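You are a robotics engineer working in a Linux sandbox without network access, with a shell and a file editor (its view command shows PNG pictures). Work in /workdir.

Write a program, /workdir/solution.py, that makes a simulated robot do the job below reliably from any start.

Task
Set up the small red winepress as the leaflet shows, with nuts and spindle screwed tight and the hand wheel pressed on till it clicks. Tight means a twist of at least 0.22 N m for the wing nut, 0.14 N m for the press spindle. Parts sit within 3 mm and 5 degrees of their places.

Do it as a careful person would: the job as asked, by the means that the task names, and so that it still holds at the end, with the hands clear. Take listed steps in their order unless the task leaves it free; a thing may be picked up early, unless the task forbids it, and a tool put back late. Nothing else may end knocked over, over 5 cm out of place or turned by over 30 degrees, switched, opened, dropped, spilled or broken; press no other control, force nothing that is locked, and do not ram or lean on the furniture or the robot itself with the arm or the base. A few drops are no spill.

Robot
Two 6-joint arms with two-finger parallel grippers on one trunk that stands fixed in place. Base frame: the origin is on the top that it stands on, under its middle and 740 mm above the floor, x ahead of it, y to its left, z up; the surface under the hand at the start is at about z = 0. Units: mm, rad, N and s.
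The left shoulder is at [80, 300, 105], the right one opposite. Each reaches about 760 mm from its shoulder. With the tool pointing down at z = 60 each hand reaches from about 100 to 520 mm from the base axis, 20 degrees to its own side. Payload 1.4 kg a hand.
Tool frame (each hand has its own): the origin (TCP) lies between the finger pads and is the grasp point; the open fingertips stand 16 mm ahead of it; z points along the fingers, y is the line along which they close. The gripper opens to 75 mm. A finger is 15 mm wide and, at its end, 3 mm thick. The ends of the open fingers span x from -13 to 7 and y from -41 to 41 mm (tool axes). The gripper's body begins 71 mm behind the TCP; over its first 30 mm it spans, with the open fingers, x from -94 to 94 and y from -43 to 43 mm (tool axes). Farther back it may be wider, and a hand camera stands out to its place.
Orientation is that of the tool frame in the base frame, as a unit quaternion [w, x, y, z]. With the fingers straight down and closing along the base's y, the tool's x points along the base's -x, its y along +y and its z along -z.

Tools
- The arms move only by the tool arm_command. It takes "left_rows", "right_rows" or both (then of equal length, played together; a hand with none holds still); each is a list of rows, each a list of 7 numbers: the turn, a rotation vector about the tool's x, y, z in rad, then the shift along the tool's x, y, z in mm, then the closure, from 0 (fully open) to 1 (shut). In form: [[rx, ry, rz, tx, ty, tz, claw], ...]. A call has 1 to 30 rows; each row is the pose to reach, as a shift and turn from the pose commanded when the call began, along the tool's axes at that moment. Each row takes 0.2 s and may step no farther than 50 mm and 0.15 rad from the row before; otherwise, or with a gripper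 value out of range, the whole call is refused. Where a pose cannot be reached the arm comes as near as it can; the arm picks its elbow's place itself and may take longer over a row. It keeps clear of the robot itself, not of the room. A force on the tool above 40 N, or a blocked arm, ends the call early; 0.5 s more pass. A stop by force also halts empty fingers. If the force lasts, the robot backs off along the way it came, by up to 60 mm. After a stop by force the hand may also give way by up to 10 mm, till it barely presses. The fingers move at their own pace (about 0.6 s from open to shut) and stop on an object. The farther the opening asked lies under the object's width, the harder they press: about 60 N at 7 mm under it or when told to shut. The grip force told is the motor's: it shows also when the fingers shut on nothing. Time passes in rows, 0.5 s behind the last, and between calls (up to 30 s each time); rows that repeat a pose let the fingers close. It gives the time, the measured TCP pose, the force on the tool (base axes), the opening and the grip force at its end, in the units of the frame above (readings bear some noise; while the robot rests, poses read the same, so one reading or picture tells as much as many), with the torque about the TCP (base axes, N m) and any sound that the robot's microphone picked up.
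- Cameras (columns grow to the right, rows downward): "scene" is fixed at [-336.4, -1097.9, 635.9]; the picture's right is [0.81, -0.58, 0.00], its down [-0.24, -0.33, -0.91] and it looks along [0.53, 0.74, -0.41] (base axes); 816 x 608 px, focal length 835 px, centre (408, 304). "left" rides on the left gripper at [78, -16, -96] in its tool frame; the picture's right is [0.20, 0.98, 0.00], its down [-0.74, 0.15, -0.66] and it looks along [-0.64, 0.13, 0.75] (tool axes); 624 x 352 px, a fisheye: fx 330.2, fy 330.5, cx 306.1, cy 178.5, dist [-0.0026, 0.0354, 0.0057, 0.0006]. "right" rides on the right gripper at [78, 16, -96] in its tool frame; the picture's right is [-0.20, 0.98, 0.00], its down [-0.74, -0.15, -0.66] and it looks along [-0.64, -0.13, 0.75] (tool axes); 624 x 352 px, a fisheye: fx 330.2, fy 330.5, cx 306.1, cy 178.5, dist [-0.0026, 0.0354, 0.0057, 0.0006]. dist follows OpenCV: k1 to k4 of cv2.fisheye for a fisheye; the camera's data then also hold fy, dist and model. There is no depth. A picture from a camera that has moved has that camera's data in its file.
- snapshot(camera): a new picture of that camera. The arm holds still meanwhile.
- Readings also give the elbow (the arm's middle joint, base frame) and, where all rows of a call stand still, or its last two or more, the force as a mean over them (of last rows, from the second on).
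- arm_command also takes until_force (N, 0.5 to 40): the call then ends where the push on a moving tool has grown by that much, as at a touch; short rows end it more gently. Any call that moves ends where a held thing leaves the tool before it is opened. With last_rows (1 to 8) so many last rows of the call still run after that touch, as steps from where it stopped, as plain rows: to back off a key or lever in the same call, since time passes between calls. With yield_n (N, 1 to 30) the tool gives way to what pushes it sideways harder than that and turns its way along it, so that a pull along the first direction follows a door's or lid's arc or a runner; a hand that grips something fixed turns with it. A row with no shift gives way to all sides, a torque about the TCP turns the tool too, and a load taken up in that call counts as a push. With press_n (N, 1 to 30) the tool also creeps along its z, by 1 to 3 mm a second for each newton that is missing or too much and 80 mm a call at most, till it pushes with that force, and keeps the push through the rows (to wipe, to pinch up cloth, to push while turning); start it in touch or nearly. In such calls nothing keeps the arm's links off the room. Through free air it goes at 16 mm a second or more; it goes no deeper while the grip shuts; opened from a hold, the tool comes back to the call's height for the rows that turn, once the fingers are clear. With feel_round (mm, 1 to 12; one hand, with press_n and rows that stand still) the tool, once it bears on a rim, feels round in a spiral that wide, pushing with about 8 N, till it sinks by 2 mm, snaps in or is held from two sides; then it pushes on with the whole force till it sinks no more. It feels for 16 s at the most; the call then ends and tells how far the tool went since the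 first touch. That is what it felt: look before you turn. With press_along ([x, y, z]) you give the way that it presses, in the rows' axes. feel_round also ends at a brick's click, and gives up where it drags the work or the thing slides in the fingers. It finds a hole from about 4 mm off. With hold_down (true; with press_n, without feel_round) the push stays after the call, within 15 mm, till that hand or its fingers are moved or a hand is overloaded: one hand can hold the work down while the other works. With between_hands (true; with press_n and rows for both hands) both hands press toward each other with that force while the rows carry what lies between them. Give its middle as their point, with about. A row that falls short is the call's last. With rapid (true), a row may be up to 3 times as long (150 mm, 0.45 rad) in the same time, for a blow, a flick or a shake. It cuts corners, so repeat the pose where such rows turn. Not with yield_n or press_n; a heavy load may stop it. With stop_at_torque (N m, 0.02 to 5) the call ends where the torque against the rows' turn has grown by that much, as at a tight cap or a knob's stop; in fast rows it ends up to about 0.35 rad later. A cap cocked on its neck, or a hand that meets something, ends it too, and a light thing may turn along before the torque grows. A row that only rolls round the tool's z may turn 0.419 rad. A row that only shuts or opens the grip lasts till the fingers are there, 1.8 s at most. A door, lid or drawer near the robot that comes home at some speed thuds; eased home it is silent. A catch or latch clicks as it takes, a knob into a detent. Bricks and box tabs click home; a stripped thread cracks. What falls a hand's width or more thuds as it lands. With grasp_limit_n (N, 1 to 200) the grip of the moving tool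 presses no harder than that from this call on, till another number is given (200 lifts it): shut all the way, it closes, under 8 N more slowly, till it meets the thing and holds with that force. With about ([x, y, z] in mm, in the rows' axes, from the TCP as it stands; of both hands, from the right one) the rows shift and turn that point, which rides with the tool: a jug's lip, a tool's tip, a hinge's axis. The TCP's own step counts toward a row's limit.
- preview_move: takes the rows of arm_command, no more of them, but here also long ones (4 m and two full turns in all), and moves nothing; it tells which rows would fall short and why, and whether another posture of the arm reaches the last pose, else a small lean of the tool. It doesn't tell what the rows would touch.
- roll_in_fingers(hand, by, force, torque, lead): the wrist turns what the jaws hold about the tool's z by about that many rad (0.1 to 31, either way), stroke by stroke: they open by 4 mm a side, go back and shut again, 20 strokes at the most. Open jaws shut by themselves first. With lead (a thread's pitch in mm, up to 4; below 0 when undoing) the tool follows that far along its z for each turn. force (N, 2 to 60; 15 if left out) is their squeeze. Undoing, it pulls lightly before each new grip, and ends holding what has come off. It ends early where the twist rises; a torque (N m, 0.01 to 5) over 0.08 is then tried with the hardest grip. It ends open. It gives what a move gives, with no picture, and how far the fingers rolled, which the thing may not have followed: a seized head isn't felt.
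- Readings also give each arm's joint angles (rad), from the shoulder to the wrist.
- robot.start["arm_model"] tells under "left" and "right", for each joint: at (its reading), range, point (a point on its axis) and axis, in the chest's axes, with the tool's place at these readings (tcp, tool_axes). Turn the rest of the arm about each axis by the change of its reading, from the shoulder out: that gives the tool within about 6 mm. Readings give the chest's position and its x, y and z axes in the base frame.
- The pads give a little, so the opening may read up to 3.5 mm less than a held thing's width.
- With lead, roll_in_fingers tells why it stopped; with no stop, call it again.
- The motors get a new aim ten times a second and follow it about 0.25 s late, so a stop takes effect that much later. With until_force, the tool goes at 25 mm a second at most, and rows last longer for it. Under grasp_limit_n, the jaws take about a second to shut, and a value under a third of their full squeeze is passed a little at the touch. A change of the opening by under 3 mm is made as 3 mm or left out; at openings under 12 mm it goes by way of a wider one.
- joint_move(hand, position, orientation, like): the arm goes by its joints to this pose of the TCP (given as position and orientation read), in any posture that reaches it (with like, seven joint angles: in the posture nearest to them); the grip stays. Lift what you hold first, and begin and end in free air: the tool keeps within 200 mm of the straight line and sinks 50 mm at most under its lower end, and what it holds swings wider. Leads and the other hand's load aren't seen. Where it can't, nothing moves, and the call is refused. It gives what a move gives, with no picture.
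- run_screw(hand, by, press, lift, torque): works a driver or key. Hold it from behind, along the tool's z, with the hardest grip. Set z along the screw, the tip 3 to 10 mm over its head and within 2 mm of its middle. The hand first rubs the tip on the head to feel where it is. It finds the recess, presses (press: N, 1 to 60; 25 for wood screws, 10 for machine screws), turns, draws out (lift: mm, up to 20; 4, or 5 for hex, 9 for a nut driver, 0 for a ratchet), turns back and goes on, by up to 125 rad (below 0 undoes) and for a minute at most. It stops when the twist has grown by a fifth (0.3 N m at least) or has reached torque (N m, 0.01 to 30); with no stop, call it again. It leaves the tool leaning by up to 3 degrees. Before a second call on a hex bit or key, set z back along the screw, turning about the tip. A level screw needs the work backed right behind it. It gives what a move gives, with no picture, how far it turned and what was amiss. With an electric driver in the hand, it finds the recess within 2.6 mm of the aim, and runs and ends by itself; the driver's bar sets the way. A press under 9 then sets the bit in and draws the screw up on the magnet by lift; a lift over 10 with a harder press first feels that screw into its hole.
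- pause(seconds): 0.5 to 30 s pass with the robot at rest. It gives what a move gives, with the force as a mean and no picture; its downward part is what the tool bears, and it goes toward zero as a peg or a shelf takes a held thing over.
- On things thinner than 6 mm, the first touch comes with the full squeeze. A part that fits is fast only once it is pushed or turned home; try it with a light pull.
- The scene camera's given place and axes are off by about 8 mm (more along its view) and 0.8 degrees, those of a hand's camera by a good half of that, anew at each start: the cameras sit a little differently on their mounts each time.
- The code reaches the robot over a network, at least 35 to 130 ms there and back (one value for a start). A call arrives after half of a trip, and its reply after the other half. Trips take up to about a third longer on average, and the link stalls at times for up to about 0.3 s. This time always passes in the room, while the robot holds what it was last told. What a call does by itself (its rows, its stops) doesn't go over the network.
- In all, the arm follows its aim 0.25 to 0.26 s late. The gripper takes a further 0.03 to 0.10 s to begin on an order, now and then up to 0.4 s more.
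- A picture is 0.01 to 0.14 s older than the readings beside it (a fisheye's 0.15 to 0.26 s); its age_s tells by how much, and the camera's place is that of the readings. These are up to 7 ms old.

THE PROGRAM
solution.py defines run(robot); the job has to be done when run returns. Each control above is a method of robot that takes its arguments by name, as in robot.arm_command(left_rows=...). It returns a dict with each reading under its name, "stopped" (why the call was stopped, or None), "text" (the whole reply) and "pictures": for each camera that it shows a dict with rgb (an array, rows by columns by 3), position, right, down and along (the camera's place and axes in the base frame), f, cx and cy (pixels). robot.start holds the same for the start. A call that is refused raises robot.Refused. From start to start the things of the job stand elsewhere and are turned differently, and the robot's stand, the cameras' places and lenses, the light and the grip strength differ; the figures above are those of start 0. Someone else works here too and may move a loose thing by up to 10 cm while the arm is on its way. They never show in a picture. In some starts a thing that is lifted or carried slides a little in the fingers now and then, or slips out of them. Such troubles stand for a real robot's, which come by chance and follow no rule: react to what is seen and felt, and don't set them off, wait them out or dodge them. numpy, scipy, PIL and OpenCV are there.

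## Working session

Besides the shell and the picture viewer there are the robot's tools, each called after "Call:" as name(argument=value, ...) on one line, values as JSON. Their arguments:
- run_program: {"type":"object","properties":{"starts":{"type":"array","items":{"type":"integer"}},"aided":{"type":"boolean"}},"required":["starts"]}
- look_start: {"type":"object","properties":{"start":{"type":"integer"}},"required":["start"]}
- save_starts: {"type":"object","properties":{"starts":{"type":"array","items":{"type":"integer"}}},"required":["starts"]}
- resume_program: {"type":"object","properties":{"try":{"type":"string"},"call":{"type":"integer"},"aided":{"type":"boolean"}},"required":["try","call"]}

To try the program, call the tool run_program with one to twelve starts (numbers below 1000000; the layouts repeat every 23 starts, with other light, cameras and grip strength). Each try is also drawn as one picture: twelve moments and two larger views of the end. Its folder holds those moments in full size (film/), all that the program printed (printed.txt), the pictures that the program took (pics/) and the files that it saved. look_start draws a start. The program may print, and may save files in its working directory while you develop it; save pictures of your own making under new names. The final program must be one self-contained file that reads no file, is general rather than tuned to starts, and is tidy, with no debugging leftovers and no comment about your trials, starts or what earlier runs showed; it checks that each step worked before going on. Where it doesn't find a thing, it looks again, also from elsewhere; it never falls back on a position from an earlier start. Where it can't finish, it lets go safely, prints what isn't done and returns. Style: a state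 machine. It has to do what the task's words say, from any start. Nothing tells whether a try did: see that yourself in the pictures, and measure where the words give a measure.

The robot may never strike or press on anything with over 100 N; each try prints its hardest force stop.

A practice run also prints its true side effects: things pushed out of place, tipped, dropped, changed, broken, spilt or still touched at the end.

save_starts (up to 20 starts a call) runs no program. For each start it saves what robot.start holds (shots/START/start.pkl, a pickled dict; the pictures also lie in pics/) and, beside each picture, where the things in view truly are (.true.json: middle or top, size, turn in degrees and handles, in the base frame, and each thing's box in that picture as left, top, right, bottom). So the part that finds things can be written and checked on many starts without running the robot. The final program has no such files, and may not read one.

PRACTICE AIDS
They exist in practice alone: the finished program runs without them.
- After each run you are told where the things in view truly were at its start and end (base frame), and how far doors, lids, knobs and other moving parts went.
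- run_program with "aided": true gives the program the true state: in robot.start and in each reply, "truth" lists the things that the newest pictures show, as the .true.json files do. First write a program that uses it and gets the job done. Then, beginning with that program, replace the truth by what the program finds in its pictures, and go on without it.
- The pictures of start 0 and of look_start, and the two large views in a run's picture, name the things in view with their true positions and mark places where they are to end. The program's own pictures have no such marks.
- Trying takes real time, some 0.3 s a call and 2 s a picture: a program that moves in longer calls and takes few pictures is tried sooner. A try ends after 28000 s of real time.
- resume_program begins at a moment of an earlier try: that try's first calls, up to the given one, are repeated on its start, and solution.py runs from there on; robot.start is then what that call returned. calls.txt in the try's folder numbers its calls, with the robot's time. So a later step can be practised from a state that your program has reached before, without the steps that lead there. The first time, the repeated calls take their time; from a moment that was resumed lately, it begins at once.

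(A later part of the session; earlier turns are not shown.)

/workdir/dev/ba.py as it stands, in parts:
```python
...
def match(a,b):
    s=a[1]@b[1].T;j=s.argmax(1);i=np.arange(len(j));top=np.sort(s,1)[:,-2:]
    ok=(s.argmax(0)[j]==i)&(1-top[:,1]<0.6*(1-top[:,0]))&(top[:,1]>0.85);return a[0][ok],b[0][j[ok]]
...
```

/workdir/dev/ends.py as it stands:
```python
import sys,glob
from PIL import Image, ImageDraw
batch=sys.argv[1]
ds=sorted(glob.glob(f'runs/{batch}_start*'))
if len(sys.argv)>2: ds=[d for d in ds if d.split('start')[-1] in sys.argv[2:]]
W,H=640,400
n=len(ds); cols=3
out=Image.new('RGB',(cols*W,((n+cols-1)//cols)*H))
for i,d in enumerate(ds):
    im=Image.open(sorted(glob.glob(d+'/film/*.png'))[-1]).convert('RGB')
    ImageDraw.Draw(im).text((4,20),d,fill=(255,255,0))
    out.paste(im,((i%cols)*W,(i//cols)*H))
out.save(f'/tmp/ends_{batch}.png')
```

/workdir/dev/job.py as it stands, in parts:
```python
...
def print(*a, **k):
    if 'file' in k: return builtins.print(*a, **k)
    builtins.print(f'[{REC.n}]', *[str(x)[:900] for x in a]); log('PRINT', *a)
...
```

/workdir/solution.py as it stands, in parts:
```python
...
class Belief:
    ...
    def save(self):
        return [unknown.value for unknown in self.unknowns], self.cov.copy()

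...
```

Call:
run_program(starts=[210,211,212,213,214,215])

```text
start 210: the program ran to its end; ended at 2596 s after 1032 calls; force stops 0; side effects: none; picture: runs/041_start210/film.png
truly, at the start (base frame, mm): juice beaker middle [212.0, -437.0, 20.0], turned 162.0 degrees; stave ring middle [484.0, 189.0, 11.0], turned -92.0 degrees; oak stave middle [173.0, 276.0, 51.0], turned -64.0 degrees; oak stave middle [192.0, 238.0, 51.0], turned -64.0 degrees; oak stave middle [211.0, 199.0, 51.0], turned -64.0 degrees; oak stave middle [230.0, 161.0, 51.0], turned -64.0 degrees; oak stave middle [225.0, 302.0, 51.0], turned -64.0 degrees; oak stave middle [244.0, 264.0, 51.0], turned -64.0 degrees; oak stave middle [263.0, 225.0, 51.0], turned -64.0 degrees; oak stave middle [282.0, 187.0, 51.0], turned -64.0 degrees; basket hoop middle [595.0, 333.0, 9.0], turned 173.0 degrees; pomace parcel middle [463.0, -506.0, 18.0], turned 13.0 degrees; oak plunger middle [315.0, -295.0, 33.0], turned 72.0 degrees; press yoke middle [325.0, 79.0, 7.0], turned 6.0 degrees; wing nut middle [561.0, -387.0, 9.0], turned -168.0 degrees; wing nut middle [488.0, -420.0, 9.0], turned -122.0 degrees
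truly, at the end (base frame, mm): juice beaker middle [214.0, -200.0, 27.0], turned -49.0 degrees; stave ring middle [303.0, -110.0, 67.0], turned -46.0 degrees; oak stave middle [256.0, -109.0, 101.0], turned 179.0 degrees; oak stave middle [304.0, -63.0, 101.0], turned -91.0 degrees; oak stave middle [337.0, -78.0, 101.0], turned -136.0 degrees; oak stave middle [270.0, -76.0, 101.0], turned -46.0 degrees; oak stave middle [269.0, -143.0, 101.0], turned -136.0 degrees; basket hoop middle [303.0, -109.0, 141.0], turned 89.0 degrees; oak plunger middle [302.0, -110.0, 130.0], turned 149.0 degrees; press yoke middle [303.0, -111.0, 173.0], turned 90.0 degrees; wing nut middle [303.0, -20.0, 191.0], turned 40.0 degrees; wing nut middle [303.0, -200.0, 191.0], turned 149.0 degrees; hand wheel middle [303.0, -111.0, 237.0], turned -37.0 degrees; screw holder middle [343.0, -410.0, 17.0], turned -90.0 degrees; rubber seal middle [258.0, -570.0, 16.0], turned -90.0 degrees; seal rest middle [258.0, -570.0, 7.0], turned -90.0 degrees
INSERT: the left arm stopped short: stopped in row 7 (left hand): the held thing left the tool; the commanded pose is now the measured one
The winepress is set up.

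start 211: the program ran to its end; ended at 2887 s after 1162 calls; force stops 0; side effects: none; picture: runs/041_start211/film.png
truly, at the start (base frame, mm): juice beaker middle [208.0, -297.0, 20.0], turned -111.0 degrees; stave ring middle [434.0, 180.0, 11.0], turned -93.0 degrees; oak stave middle [255.0, 305.0, 51.0], turned -86.0 degrees; oak stave middle [258.0, 262.0, 51.0], turned -86.0 degrees; oak stave middle [261.0, 219.0, 51.0], turned -86.0 degrees; oak stave middle [264.0, 176.0, 51.0], turned -86.0 degrees; oak stave middle [313.0, 309.0, 51.0], turned -86.0 degrees; oak stave middle [316.0, 266.0, 51.0], turned -86.0 degrees; oak stave middle [319.0, 223.0, 51.0], turned -86.0 degrees; oak stave middle [322.0, 180.0, 51.0], turned -86.0 degrees; basket hoop middle [475.0, 326.0, 9.0], turned -102.0 degrees; pomace parcel middle [561.0, -417.0, 18.0], turned -44.0 degrees; oak plunger middle [451.0, -490.0, 33.0], turned -145.0 degrees; press yoke middle [331.0, 70.0, 7.0], turned -177.0 degrees; wing nut middle [449.0, -214.0, 9.0], turned 142.0 degrees; wing nut middle [435.0, -152.0, 9.0], turned 65.0 degrees
truly, at the end (base frame, mm): juice beaker middle [214.0, -199.0, 27.0], turned -121.0 degrees; stave ring middle [303.0, -110.0, 67.0], turned -180.0 degrees; oak stave middle [336.0, -143.0, 101.0], turned 135.0 degrees; oak stave middle [303.0, -63.0, 101.0], turned -90.0 degrees; oak stave middle [269.0, -76.0, 101.0], turned -45.0 degrees; oak stave middle [336.0, -77.0, 101.0], turned -135.0 degrees; oak stave middle [269.0, -143.0, 101.0], turned -135.0 degrees; oak stave middle [256.0, -110.0, 101.0], turned -180.0 degrees; oak stave middle [350.0, -110.0, 101.0], turned 180.0 degrees; oak stave middle [303.0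, -157.0, 101.0], turned -90.0 degrees; basket hoop middle [302.0, -110.0, 141.0], turned 135.0 degrees; pomace parcel middle [302.0, -109.0, 79.0], turned -6.0 degrees; oak plunger middle [303.0, -111.0, 130.0], turned -90.0 degrees; press yoke middle [303.0, -111.0, 173.0], turned -90.0 degrees; wing nut middle [303.0, -200.0, 191.0], turned 84.0 degrees; wing nut middle [303.0, -20.0, 191.0], turned -27.0 degrees
INSERT: the stave doesn't go into its seat
The winepress is set up.

start 212: the program ran to its end; ended at 2796 s after 1087 calls; force stops 0; side effects: none; picture: runs/041_start212/film.png
truly, at the start (base frame, mm): juice beaker middle [193.0, -380.0, 20.0], turned 11.0 degrees; stave ring middle [473.0, 86.0, 11.0], turned -88.0 degrees; oak stave middle [201.0, 243.0, 51.0], turned -51.0 degrees; oak stave middle [228.0, 210.0, 51.0], turned -51.0 degrees; oak stave middle [255.0, 177.0, 51.0], turned -51.0 degrees; oak stave middle [282.0, 143.0, 51.0], turned -51.0 degrees; oak stave middle [245.0, 280.0, 51.0], turned -51.0 degrees; oak stave middle [273.0, 247.0, 51.0], turned -51.0 degrees; oak stave middle [300.0, 213.0, 51.0], turned -51.0 degrees; oak stave middle [327.0, 180.0, 51.0], turned -51.0 degrees; basket hoop middle [535.0, 266.0, 9.0], turned -121.0 degrees; pomace parcel middle [222.0, -521.0, 18.0], turned 19.0 degrees; oak plunger middle [387.0, -351.0, 33.0], turned -113.0 degrees; press yoke middle [218.0, -1.0, 7.0], turned 177.0 degrees; wing nut middle [462.0, -515.0, 9.0], turned -81.0 degrees; wing nut middle [644.0, -467.0, 9.0], turned -131.0 degrees
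truly, at the end (base frame, mm): juice beaker middle [263.0, -250.0, 27.0], turned -131.0 degrees; stave ring middle [353.0, -160.0, 67.0], turned -45.0 degrees; oak stave middle [319.0, -126.0, 101.0], turned -45.0 degrees; oak stave middle [386.0, -193.0, 101.0], turned -45.0 degrees; oak stave middle [400.0, -160.0, 101.0], turned 0.0 degrees; oak stave middle [319.0, -193.0, 101.0], turned -135.0 degrees; oak stave middle [306.0, -160.0, 101.0], turned 0.0 degrees; oak stave middle [352.0, -113.0, 101.0], turned -90.0 degrees; oak stave middle [353.0, -207.0, 101.0], turned -90.0 degrees; basket hoop middle [354.0, -159.0, 141.0], turned -179.0 degrees; pomace parcel middle [353.0, -159.0, 79.0], turned 68.0 degrees; oak plunger middle [354.0, -160.0, 130.0], turned -95.0 degrees; press yoke middle [353.0, -161.0, 173.0], turned -90.0 degrees; wing nut middle [353.0, -250.0, 191.0], turned 42.0 degrees; wing nut middle [353.0, -70.0, 191.0], turned 58.0 degrees; press spindle middle [353.0, -161.0, 203.0], turned 122.0 degrees
INSERT: the right arm stopped short: stopped in row 4 (right hand): the held thing left the tool; the commanded pose is now the measured one
The winepress is set up.

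start 213: the program ran to its end; ended at 3151 s after 1231 calls; force stops 0; side effects: none; picture: runs/041_start213/film.png
truly, at the start (base frame, mm): juice beaker middle [478.0, -249.0, 20.0], turned 90.0 degrees; stave ring middle [562.0, 134.0, 11.0], turned -96.0 degrees; oak stave middle [225.0, 268.0, 51.0], turned -91.0 degrees; oak stave middle [225.0, 225.0, 51.0], turned -91.0 degrees; oak stave middle [224.0, 182.0, 51.0], turned -91.0 degrees; oak stave middle [224.0, 139.0, 51.0], turned -91.0 degrees; oak stave middle [283.0, 267.0, 51.0], turned -91.0 degrees; oak stave middle [283.0, 224.0, 51.0], turned -91.0 degrees; oak stave middle [282.0, 181.0, 51.0], turned -91.0 degrees; oak stave middle [282.0, 138.0, 51.0], turned -91.0 degrees; basket hoop middle [410.0, 184.0, 9.0], turned 179.0 degrees; pomace parcel middle [164.0, -254.0, 18.0], turned 5.0 degrees; oak plunger middle [413.0, -365.0, 33.0], turned -80.0 degrees; press yoke middle [313.0, 44.0, 7.0], turned -180.0 degrees; wing nut middle [121.0, -400.0, 9.0], turned -130.0 degrees; wing nut middle [255.0, -535.0, 9.0], turned 85.0 degrees
truly, at the end (base frame, mm): juice beaker middle [264.0, -248.0, 27.0], turned 167.0 degrees; stave ring middle [354.0, -159.0, 67.0], turned -136.0 degrees; oak stave middle [387.0, -193.0, 101.0], turned 134.0 degrees; oak stave middle [320.0, -192.0, 101.0], turned -136.0 degrees; oak stave middle [321.0, -125.0, 101.0], turned -46.0 degrees; oak stave middle [388.0, -127.0, 101.0], turned -136.0 degrees; oak stave middle [307.0, -159.0, 101.0], turned 179.0 degrees; oak stave middle [355.0, -112.0, 101.0], turned -91.0 degrees; oak stave middle [353.0, -206.0, 101.0], turned -91.0 degrees; oak stave middle [401.0, -160.0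, 101.0], turned -1.0 degrees; basket hoop middle [354.0, -158.0, 141.0], turned 179.0 degrees; pomace parcel middle [356.0, -158.0, 79.0], turned 71.0 degrees; oak plunger middle [355.0, -158.0, 130.0], turned 12.0 degrees; press yoke middle [354.0, -159.0, 173.0], turned 89.0 degrees; wing nut middle [355.0, -69.0, 191.0], turned 99.0 degrees; wing nut middle [353.0, -249.0, 191.0], turned 59.0 degrees
CHECK: the plunger is 2.2 mm beside its seat, -0.0 mm above it and leans by 0 degrees
INSERT: the right arm stopped short: stopped in row 14 (right hand): the held thing left the tool; the commanded pose is now the measured one
GRIP_THREAD: the fingers closed to 15 mm on the nut
The winepress is set up.

start 214: the program ran to its end; ended at 2639 s after 1044 calls; force stops 0; side effects: none; picture: runs/041_start214/film.png
truly, at the start (base frame, mm): juice beaker middle [494.0, -255.0, 20.0], turned 92.0 degrees; stave ring middle [464.0, 178.0, 11.0], turned -12.0 degrees; oak stave middle [263.0, 329.0, 51.0], turned -83.0 degrees; oak stave middle [269.0, 286.0, 51.0], turned -83.0 degrees; oak stave middle [274.0, 244.0, 51.0], turned -83.0 degrees; oak stave middle [279.0, 201.0, 51.0], turned -83.0 degrees; oak stave middle [321.0, 336.0, 51.0], turned -83.0 degrees; oak stave middle [326.0, 293.0, 51.0], turned -83.0 degrees; oak stave middle [331.0, 251.0, 51.0], turned -83.0 degrees; oak stave middle [336.0, 208.0, 51.0], turned -83.0 degrees; basket hoop middle [547.0, 338.0, 9.0], turned 16.0 degrees; pomace parcel middle [154.0, -357.0, 18.0], turned 164.0 degrees; oak plunger middle [487.0, -366.0, 33.0], turned -22.0 degrees; press yoke middle [394.0, 37.0, 7.0], turned 175.0 degrees; wing nut middle [598.0, -381.0, 9.0], turned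 128.0 degrees; wing nut middle [500.0, -97.0, 9.0], turned 10.0 degrees
truly, at the end (base frame, mm): juice beaker middle [263.0, -199.0, 27.0], turned 142.0 degrees; stave ring middle [353.0, -110.0, 67.0], turned -90.0 degrees; oak stave middle [319.0, -77.0, 101.0], turned 134.0 degrees; oak stave middle [306.0, -110.0, 101.0], turned 180.0 degrees; oak stave middle [400.0, -111.0, 101.0], turned 0.0 degrees; oak stave middle [386.0, -77.0, 101.0], turned -135.0 degrees; oak stave middle [353.0, -63.0, 101.0], turned -90.0 degrees; basket hoop middle [351.0, -111.0, 141.0], turned -91.0 degrees; pomace parcel middle [352.0, -109.0, 79.0], turned 18.0 degrees; oak plunger middle [354.0, -110.0, 130.0], turned 22.0 degrees; press yoke middle [353.0, -109.0, 173.0], turned 90.0 degrees; wing nut middle [353.0, -20.0, 191.0], turned 36.0 degrees; wing nut middle [353.0, -200.0, 191.0], turned 73.0 degrees; press spindle middle [353.0, -109.0, 203.0], turned 106.0 degrees; screw holder middle [393.0, -410.0, 17.0], turned -90.0 degrees; rubber seal middle [308.0, -570.0, 16.0], turned -90.0 degrees
The winepress is set up.

start 215: the program ran to its end; ended at 2345 s after 957 calls; force stops 0; side effects: none; picture: runs/041_start215/film.png
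truly, at the start (base frame, mm): juice beaker middle [496.0, -135.0, 20.0], turned -30.0 degrees; stave ring middle [483.0, 177.0, 11.0], turned -84.0 degrees; oak stave middle [307.0, 291.0, 51.0], turned -87.0 degrees; oak stave middle [310.0, 248.0, 51.0], turned -87.0 degrees; oak stave middle [312.0, 205.0, 51.0], turned -87.0 degrees; oak stave middle [315.0, 162.0, 51.0], turned -87.0 degrees; oak stave middle [365.0, 294.0, 51.0], turned -87.0 degrees; oak stave middle [368.0, 252.0, 51.0], turned -87.0 degrees; oak stave middle [370.0, 209.0, 51.0], turned -87.0 degrees; oak stave middle [373.0, 166.0, 51.0], turned -87.0 degrees; basket hoop middle [502.0, 332.0, 9.0], turned -26.0 degrees; pomace parcel middle [477.0, -460.0, 18.0], turned -140.0 degrees; oak plunger middle [581.0, -444.0, 33.0], turned 9.0 degrees; press yoke middle [376.0, 47.0, 7.0], turned -172.0 degrees; wing nut middle [235.0, -348.0, 9.0], turned -49.0 degrees; wing nut middle [316.0, -283.0, 9.0], turned 33.0 degrees
truly, at the end (base frame, mm): juice beaker middle [264.0, -200.0, 27.0], turned 17.0 degrees; stave ring middle [353.0, -110.0, 67.0], turned 180.0 degrees; oak stave middle [319.0, -143.0, 101.0], turned -136.0 degrees; oak stave middle [320.0, -76.0, 101.0], turned -45.0 degrees; oak stave middle [352.0, -157.0, 101.0], turned -90.0 degrees; oak stave middle [386.0, -77.0, 101.0], turned -135.0 degrees; oak stave middle [306.0, -110.0, 101.0], turned 180.0 degrees; oak stave middle [353.0, -63.0, 101.0], turned -90.0 degrees; oak stave middle [385.0, -143.0, 101.0], turned 135.0 degrees; oak stave middle [400.0, -110.0, 101.0], turned 0.0 degrees; basket hoop middle [352.0, -109.0, 141.0], turned -90.0 degrees; pomace parcel middle [352.0, -110.0, 79.0], turned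 -93.0 degrees; oak plunger middle [352.0, -110.0, 130.0], turned 48.0 degrees; press yoke middle [353.0, -109.0, 173.0], turned 90.0 degrees; wing nut middle [353.0, -20.0, 191.0], turned 100.0 degrees; wing nut middle [353.0, -200.0, 191.0], turned 116.0 degrees
The winepress is set up.
```

```bash
cd /workdir && cmp solution.py v/solution_041.py && echo same && python3 dev/ends.py 041 && ls runs/041_start213 runs/041_start213/film && cat runs/041_start213/printed.txt
```

```text
same
runs/041_start213:
calls.txt
film
film.png
pics
printed.txt
solution.py

runs/041_start213/film:
00_0s.png
01_53s.png
02_166s.png
03_277s.png
04_432s.png
05_699s.png
06_1088s.png
07_1346s.png
08_1663s.png
09_2045s.png
10_2794s.png
11_3151s.png
CHECK: the plunger is 2.2 mm beside its seat, -0.0 mm above it and leans by 0 degrees
INSERT: the right arm stopped short: stopped in row 14 (right hand): the held thing left the tool; the commanded pose is now the measured one
GRIP_THREAD: the fingers closed to 15 mm on the nut
The winepress is set up.
```

View /tmp/ends_041.png

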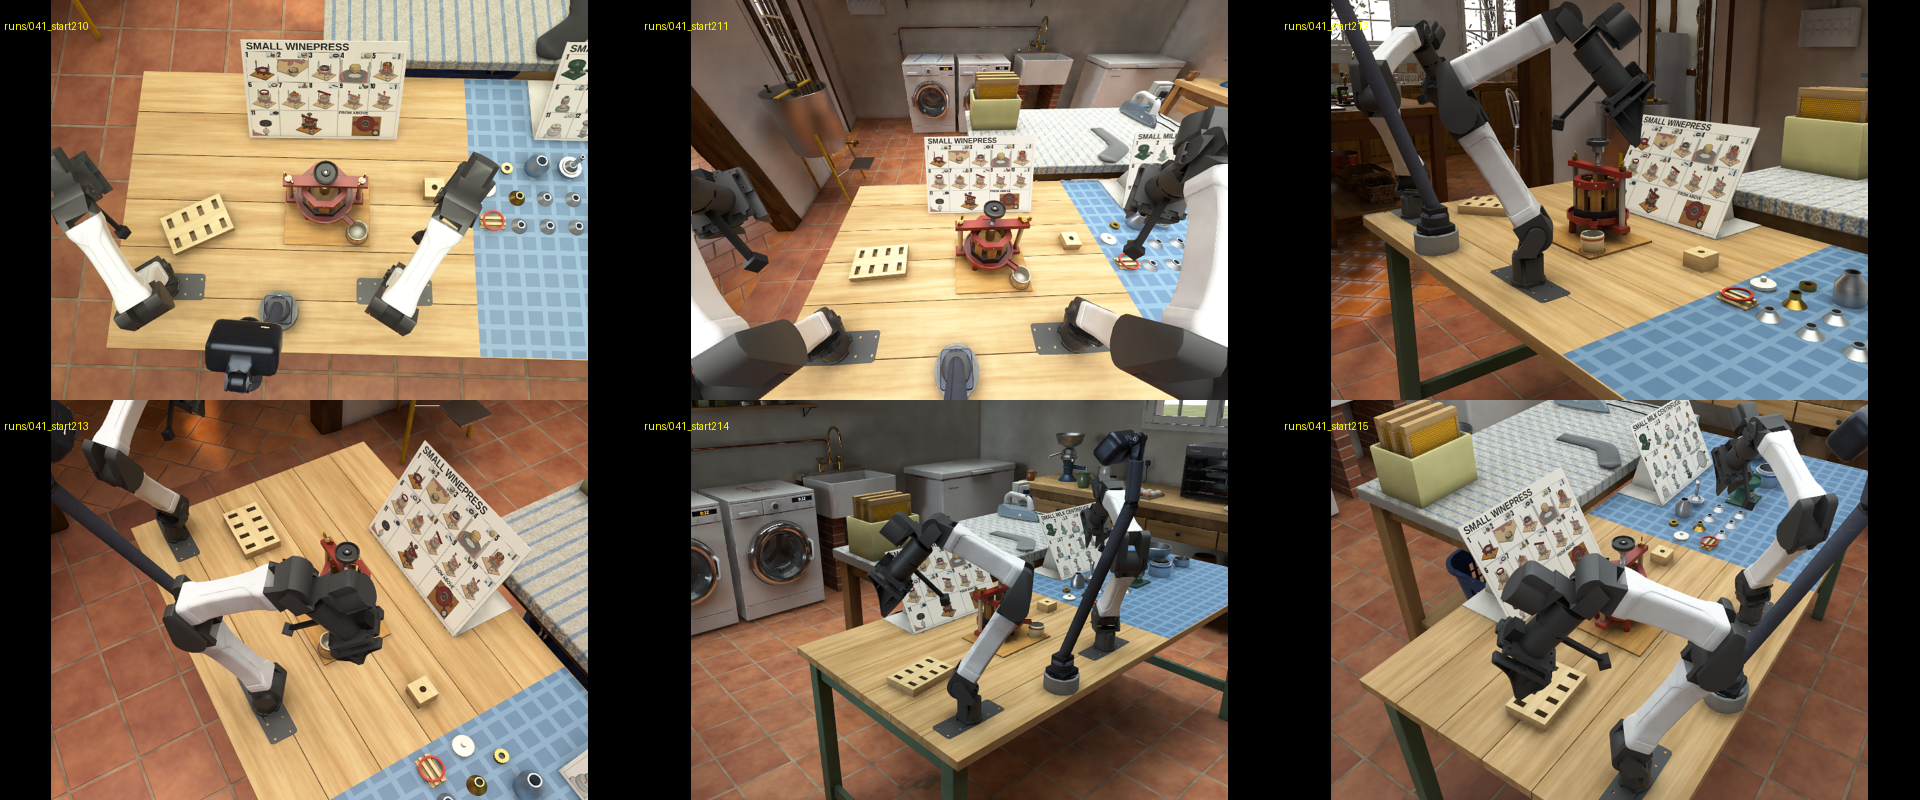

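```bash
cd /workdir && python3 - <<'E'
import glob,re
from PIL import Image, ImageDraw
ds=sorted(glob.glob('runs/041_start*'))
out=Image.new('RGB',(3*624,4*352))
for i,d in enumerate(ds):
    ps=sorted(glob.glob(d+'/pics/*.png')+glob.glob(d+'/pics/*.jpg'),key=lambda p:int(re.match(r'\d+',p.split('/')[-1])[0]))
    print(d,len(ps),[p.split('/')[-1] for p in ps[-5:]])
    for j,p in enumerate((ps[-3],ps[-1])):
        im=Image.open(p).convert('RGB'); ImageDraw.Draw(im).text((4,4),d[5:]+' '+p.split('/')[-1],fill=(255,255,0))
        out.paste(im,((i%3)*624,((i//3)*2+j)*352))
out.save('/tmp/last_041.png')
E
for s in 205 206 207 209; do echo "== $s"; cat runs/040_start$s/printed.txt; done; grep -nE "open\(|truth|pickle|import " solution.py
```

```text
runs/041_start210 194 ['1084_right.png', '1095_right.png', '1096_right.png', '1098_right.png', '1099_right.png']
runs/041_start211 223 ['1217_right.png', '1227_right.png', '1228_right.png', '1230_right.png', '1231_right.png']
runs/041_start212 212 ['1141_right.png', '1151_right.png', '1152_right.png', '1154_right.png', '1155_right.png']
runs/041_start213 247 ['1288_right.png', '1298_right.png', '1299_right.png', '1301_right.png', '1302_right.png']
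runs/041_start214 195 ['1096_right.png', '1107_right.png', '1108_right.png', '1110_right.png', '1111_right.png']
runs/041_start215 176 ['1008_right.png', '1018_right.png', '1019_right.png', '1021_right.png', '1022_right.png']
== 205
The winepress is set up.
== 206
The winepress is set up.
== 207
INSERT: the right arm stopped short: stopped in row 7 (right hand): the held thing left the tool; the commanded pose is now the measured one
The winepress is set up.
== 209
INSERT: the left arm stopped short: stopped in row 7 (left hand): the held thing left the tool; the commanded pose is now the measured one
INSERT: the left arm stopped short: stopped in row 15 (left hand): the held thing left the tool; the commanded pose is now the measured one
INSERT: the left arm stopped short: stopped in row 5 (left hand): the held thing left the tool; the commanded pose is now the measured one
The winepress is set up.
9:import enum
10:import functools
11:import itertools
12:import types
13:import typing
15:import cv2
16:import numpy as np
17:from scipy.sparse.csgraph import dijkstra
18:from scipy.spatial.transform import Rotation
```

View /tmp/last_041.png

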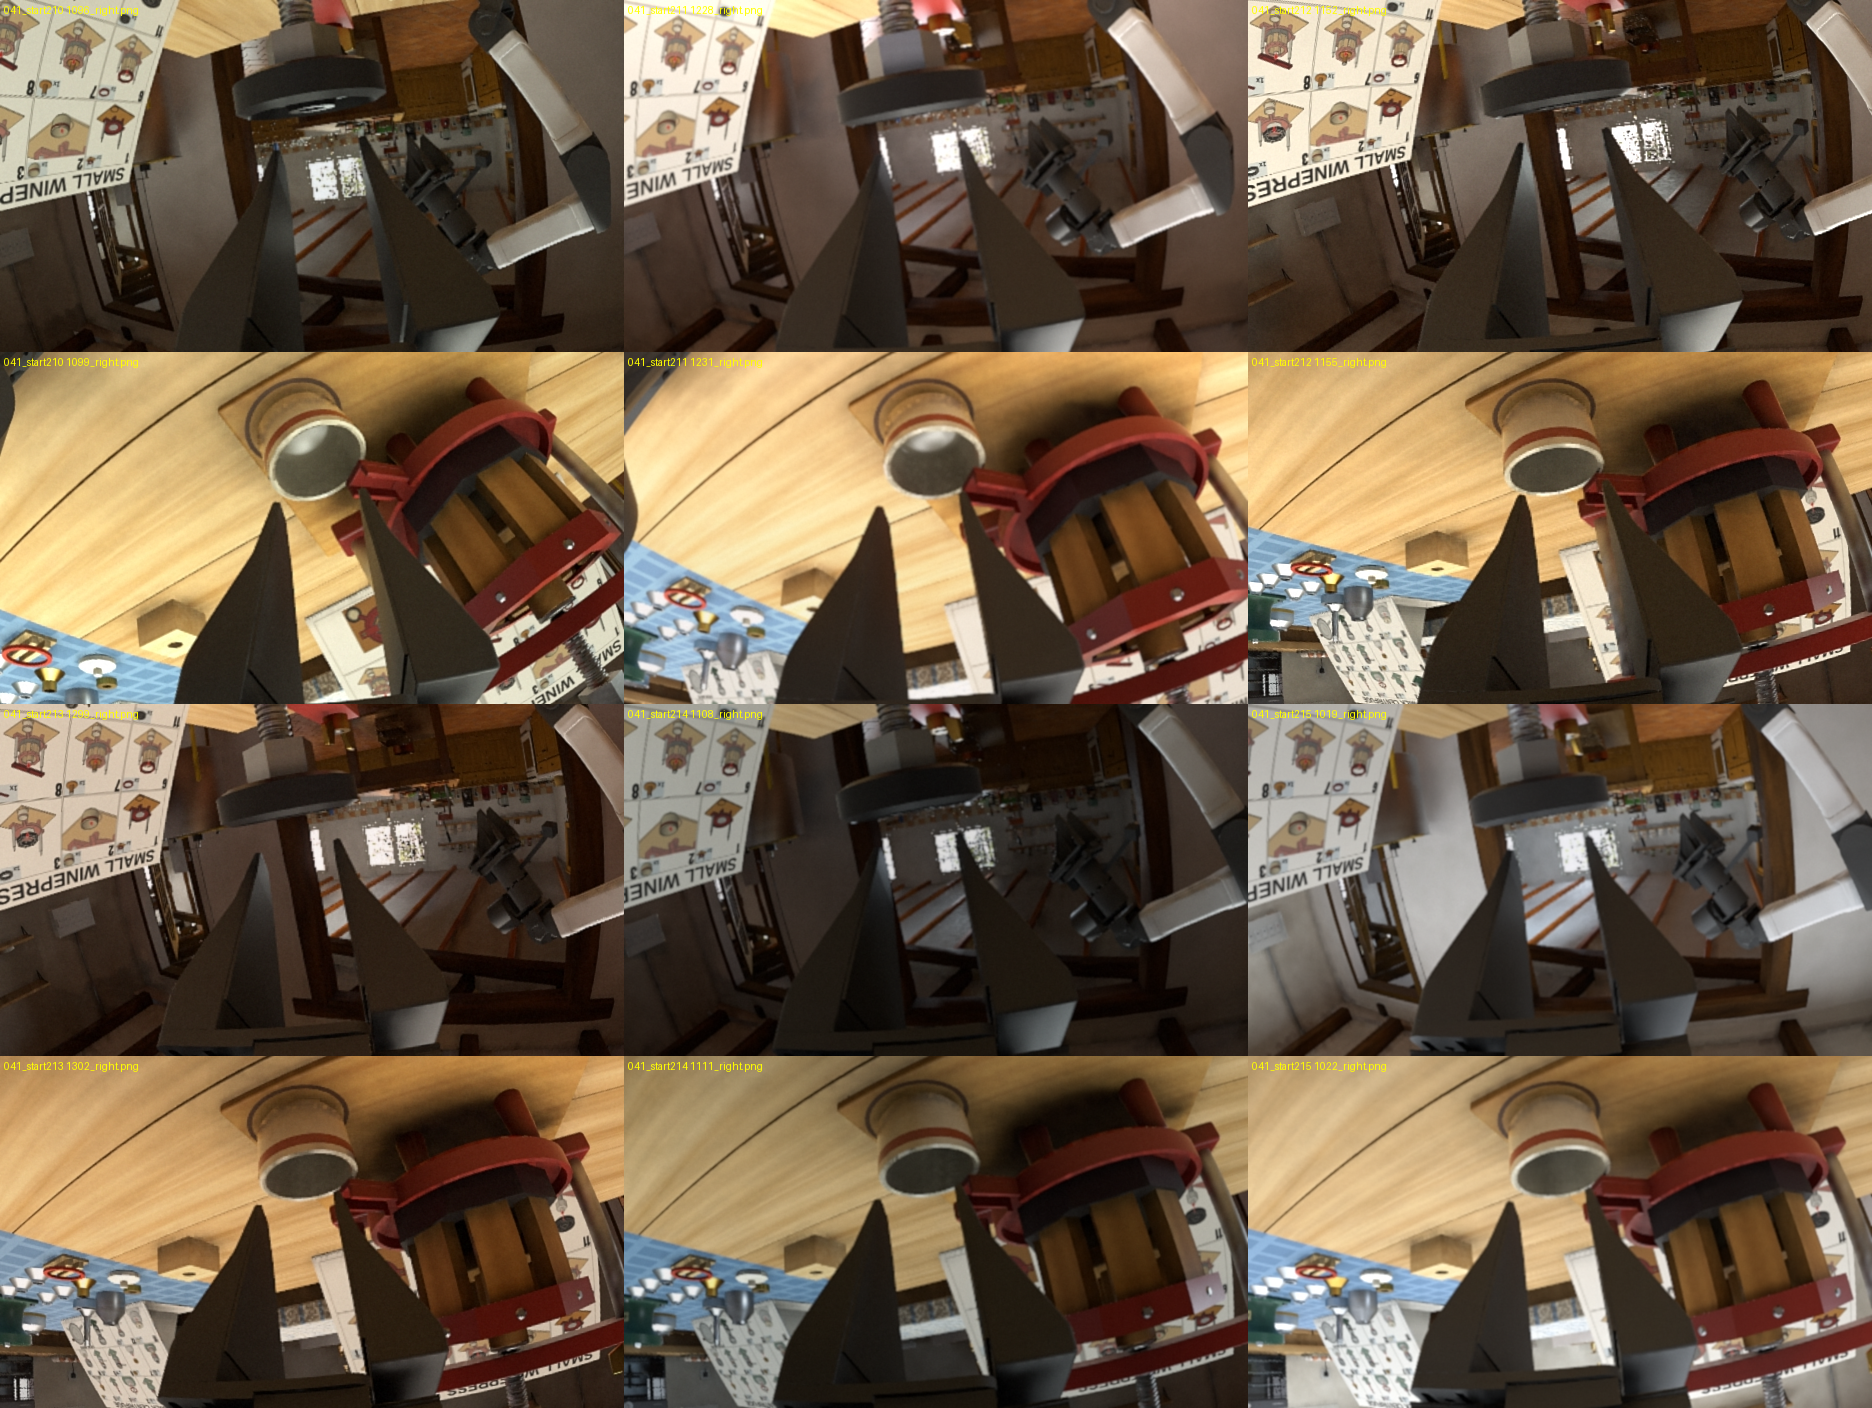

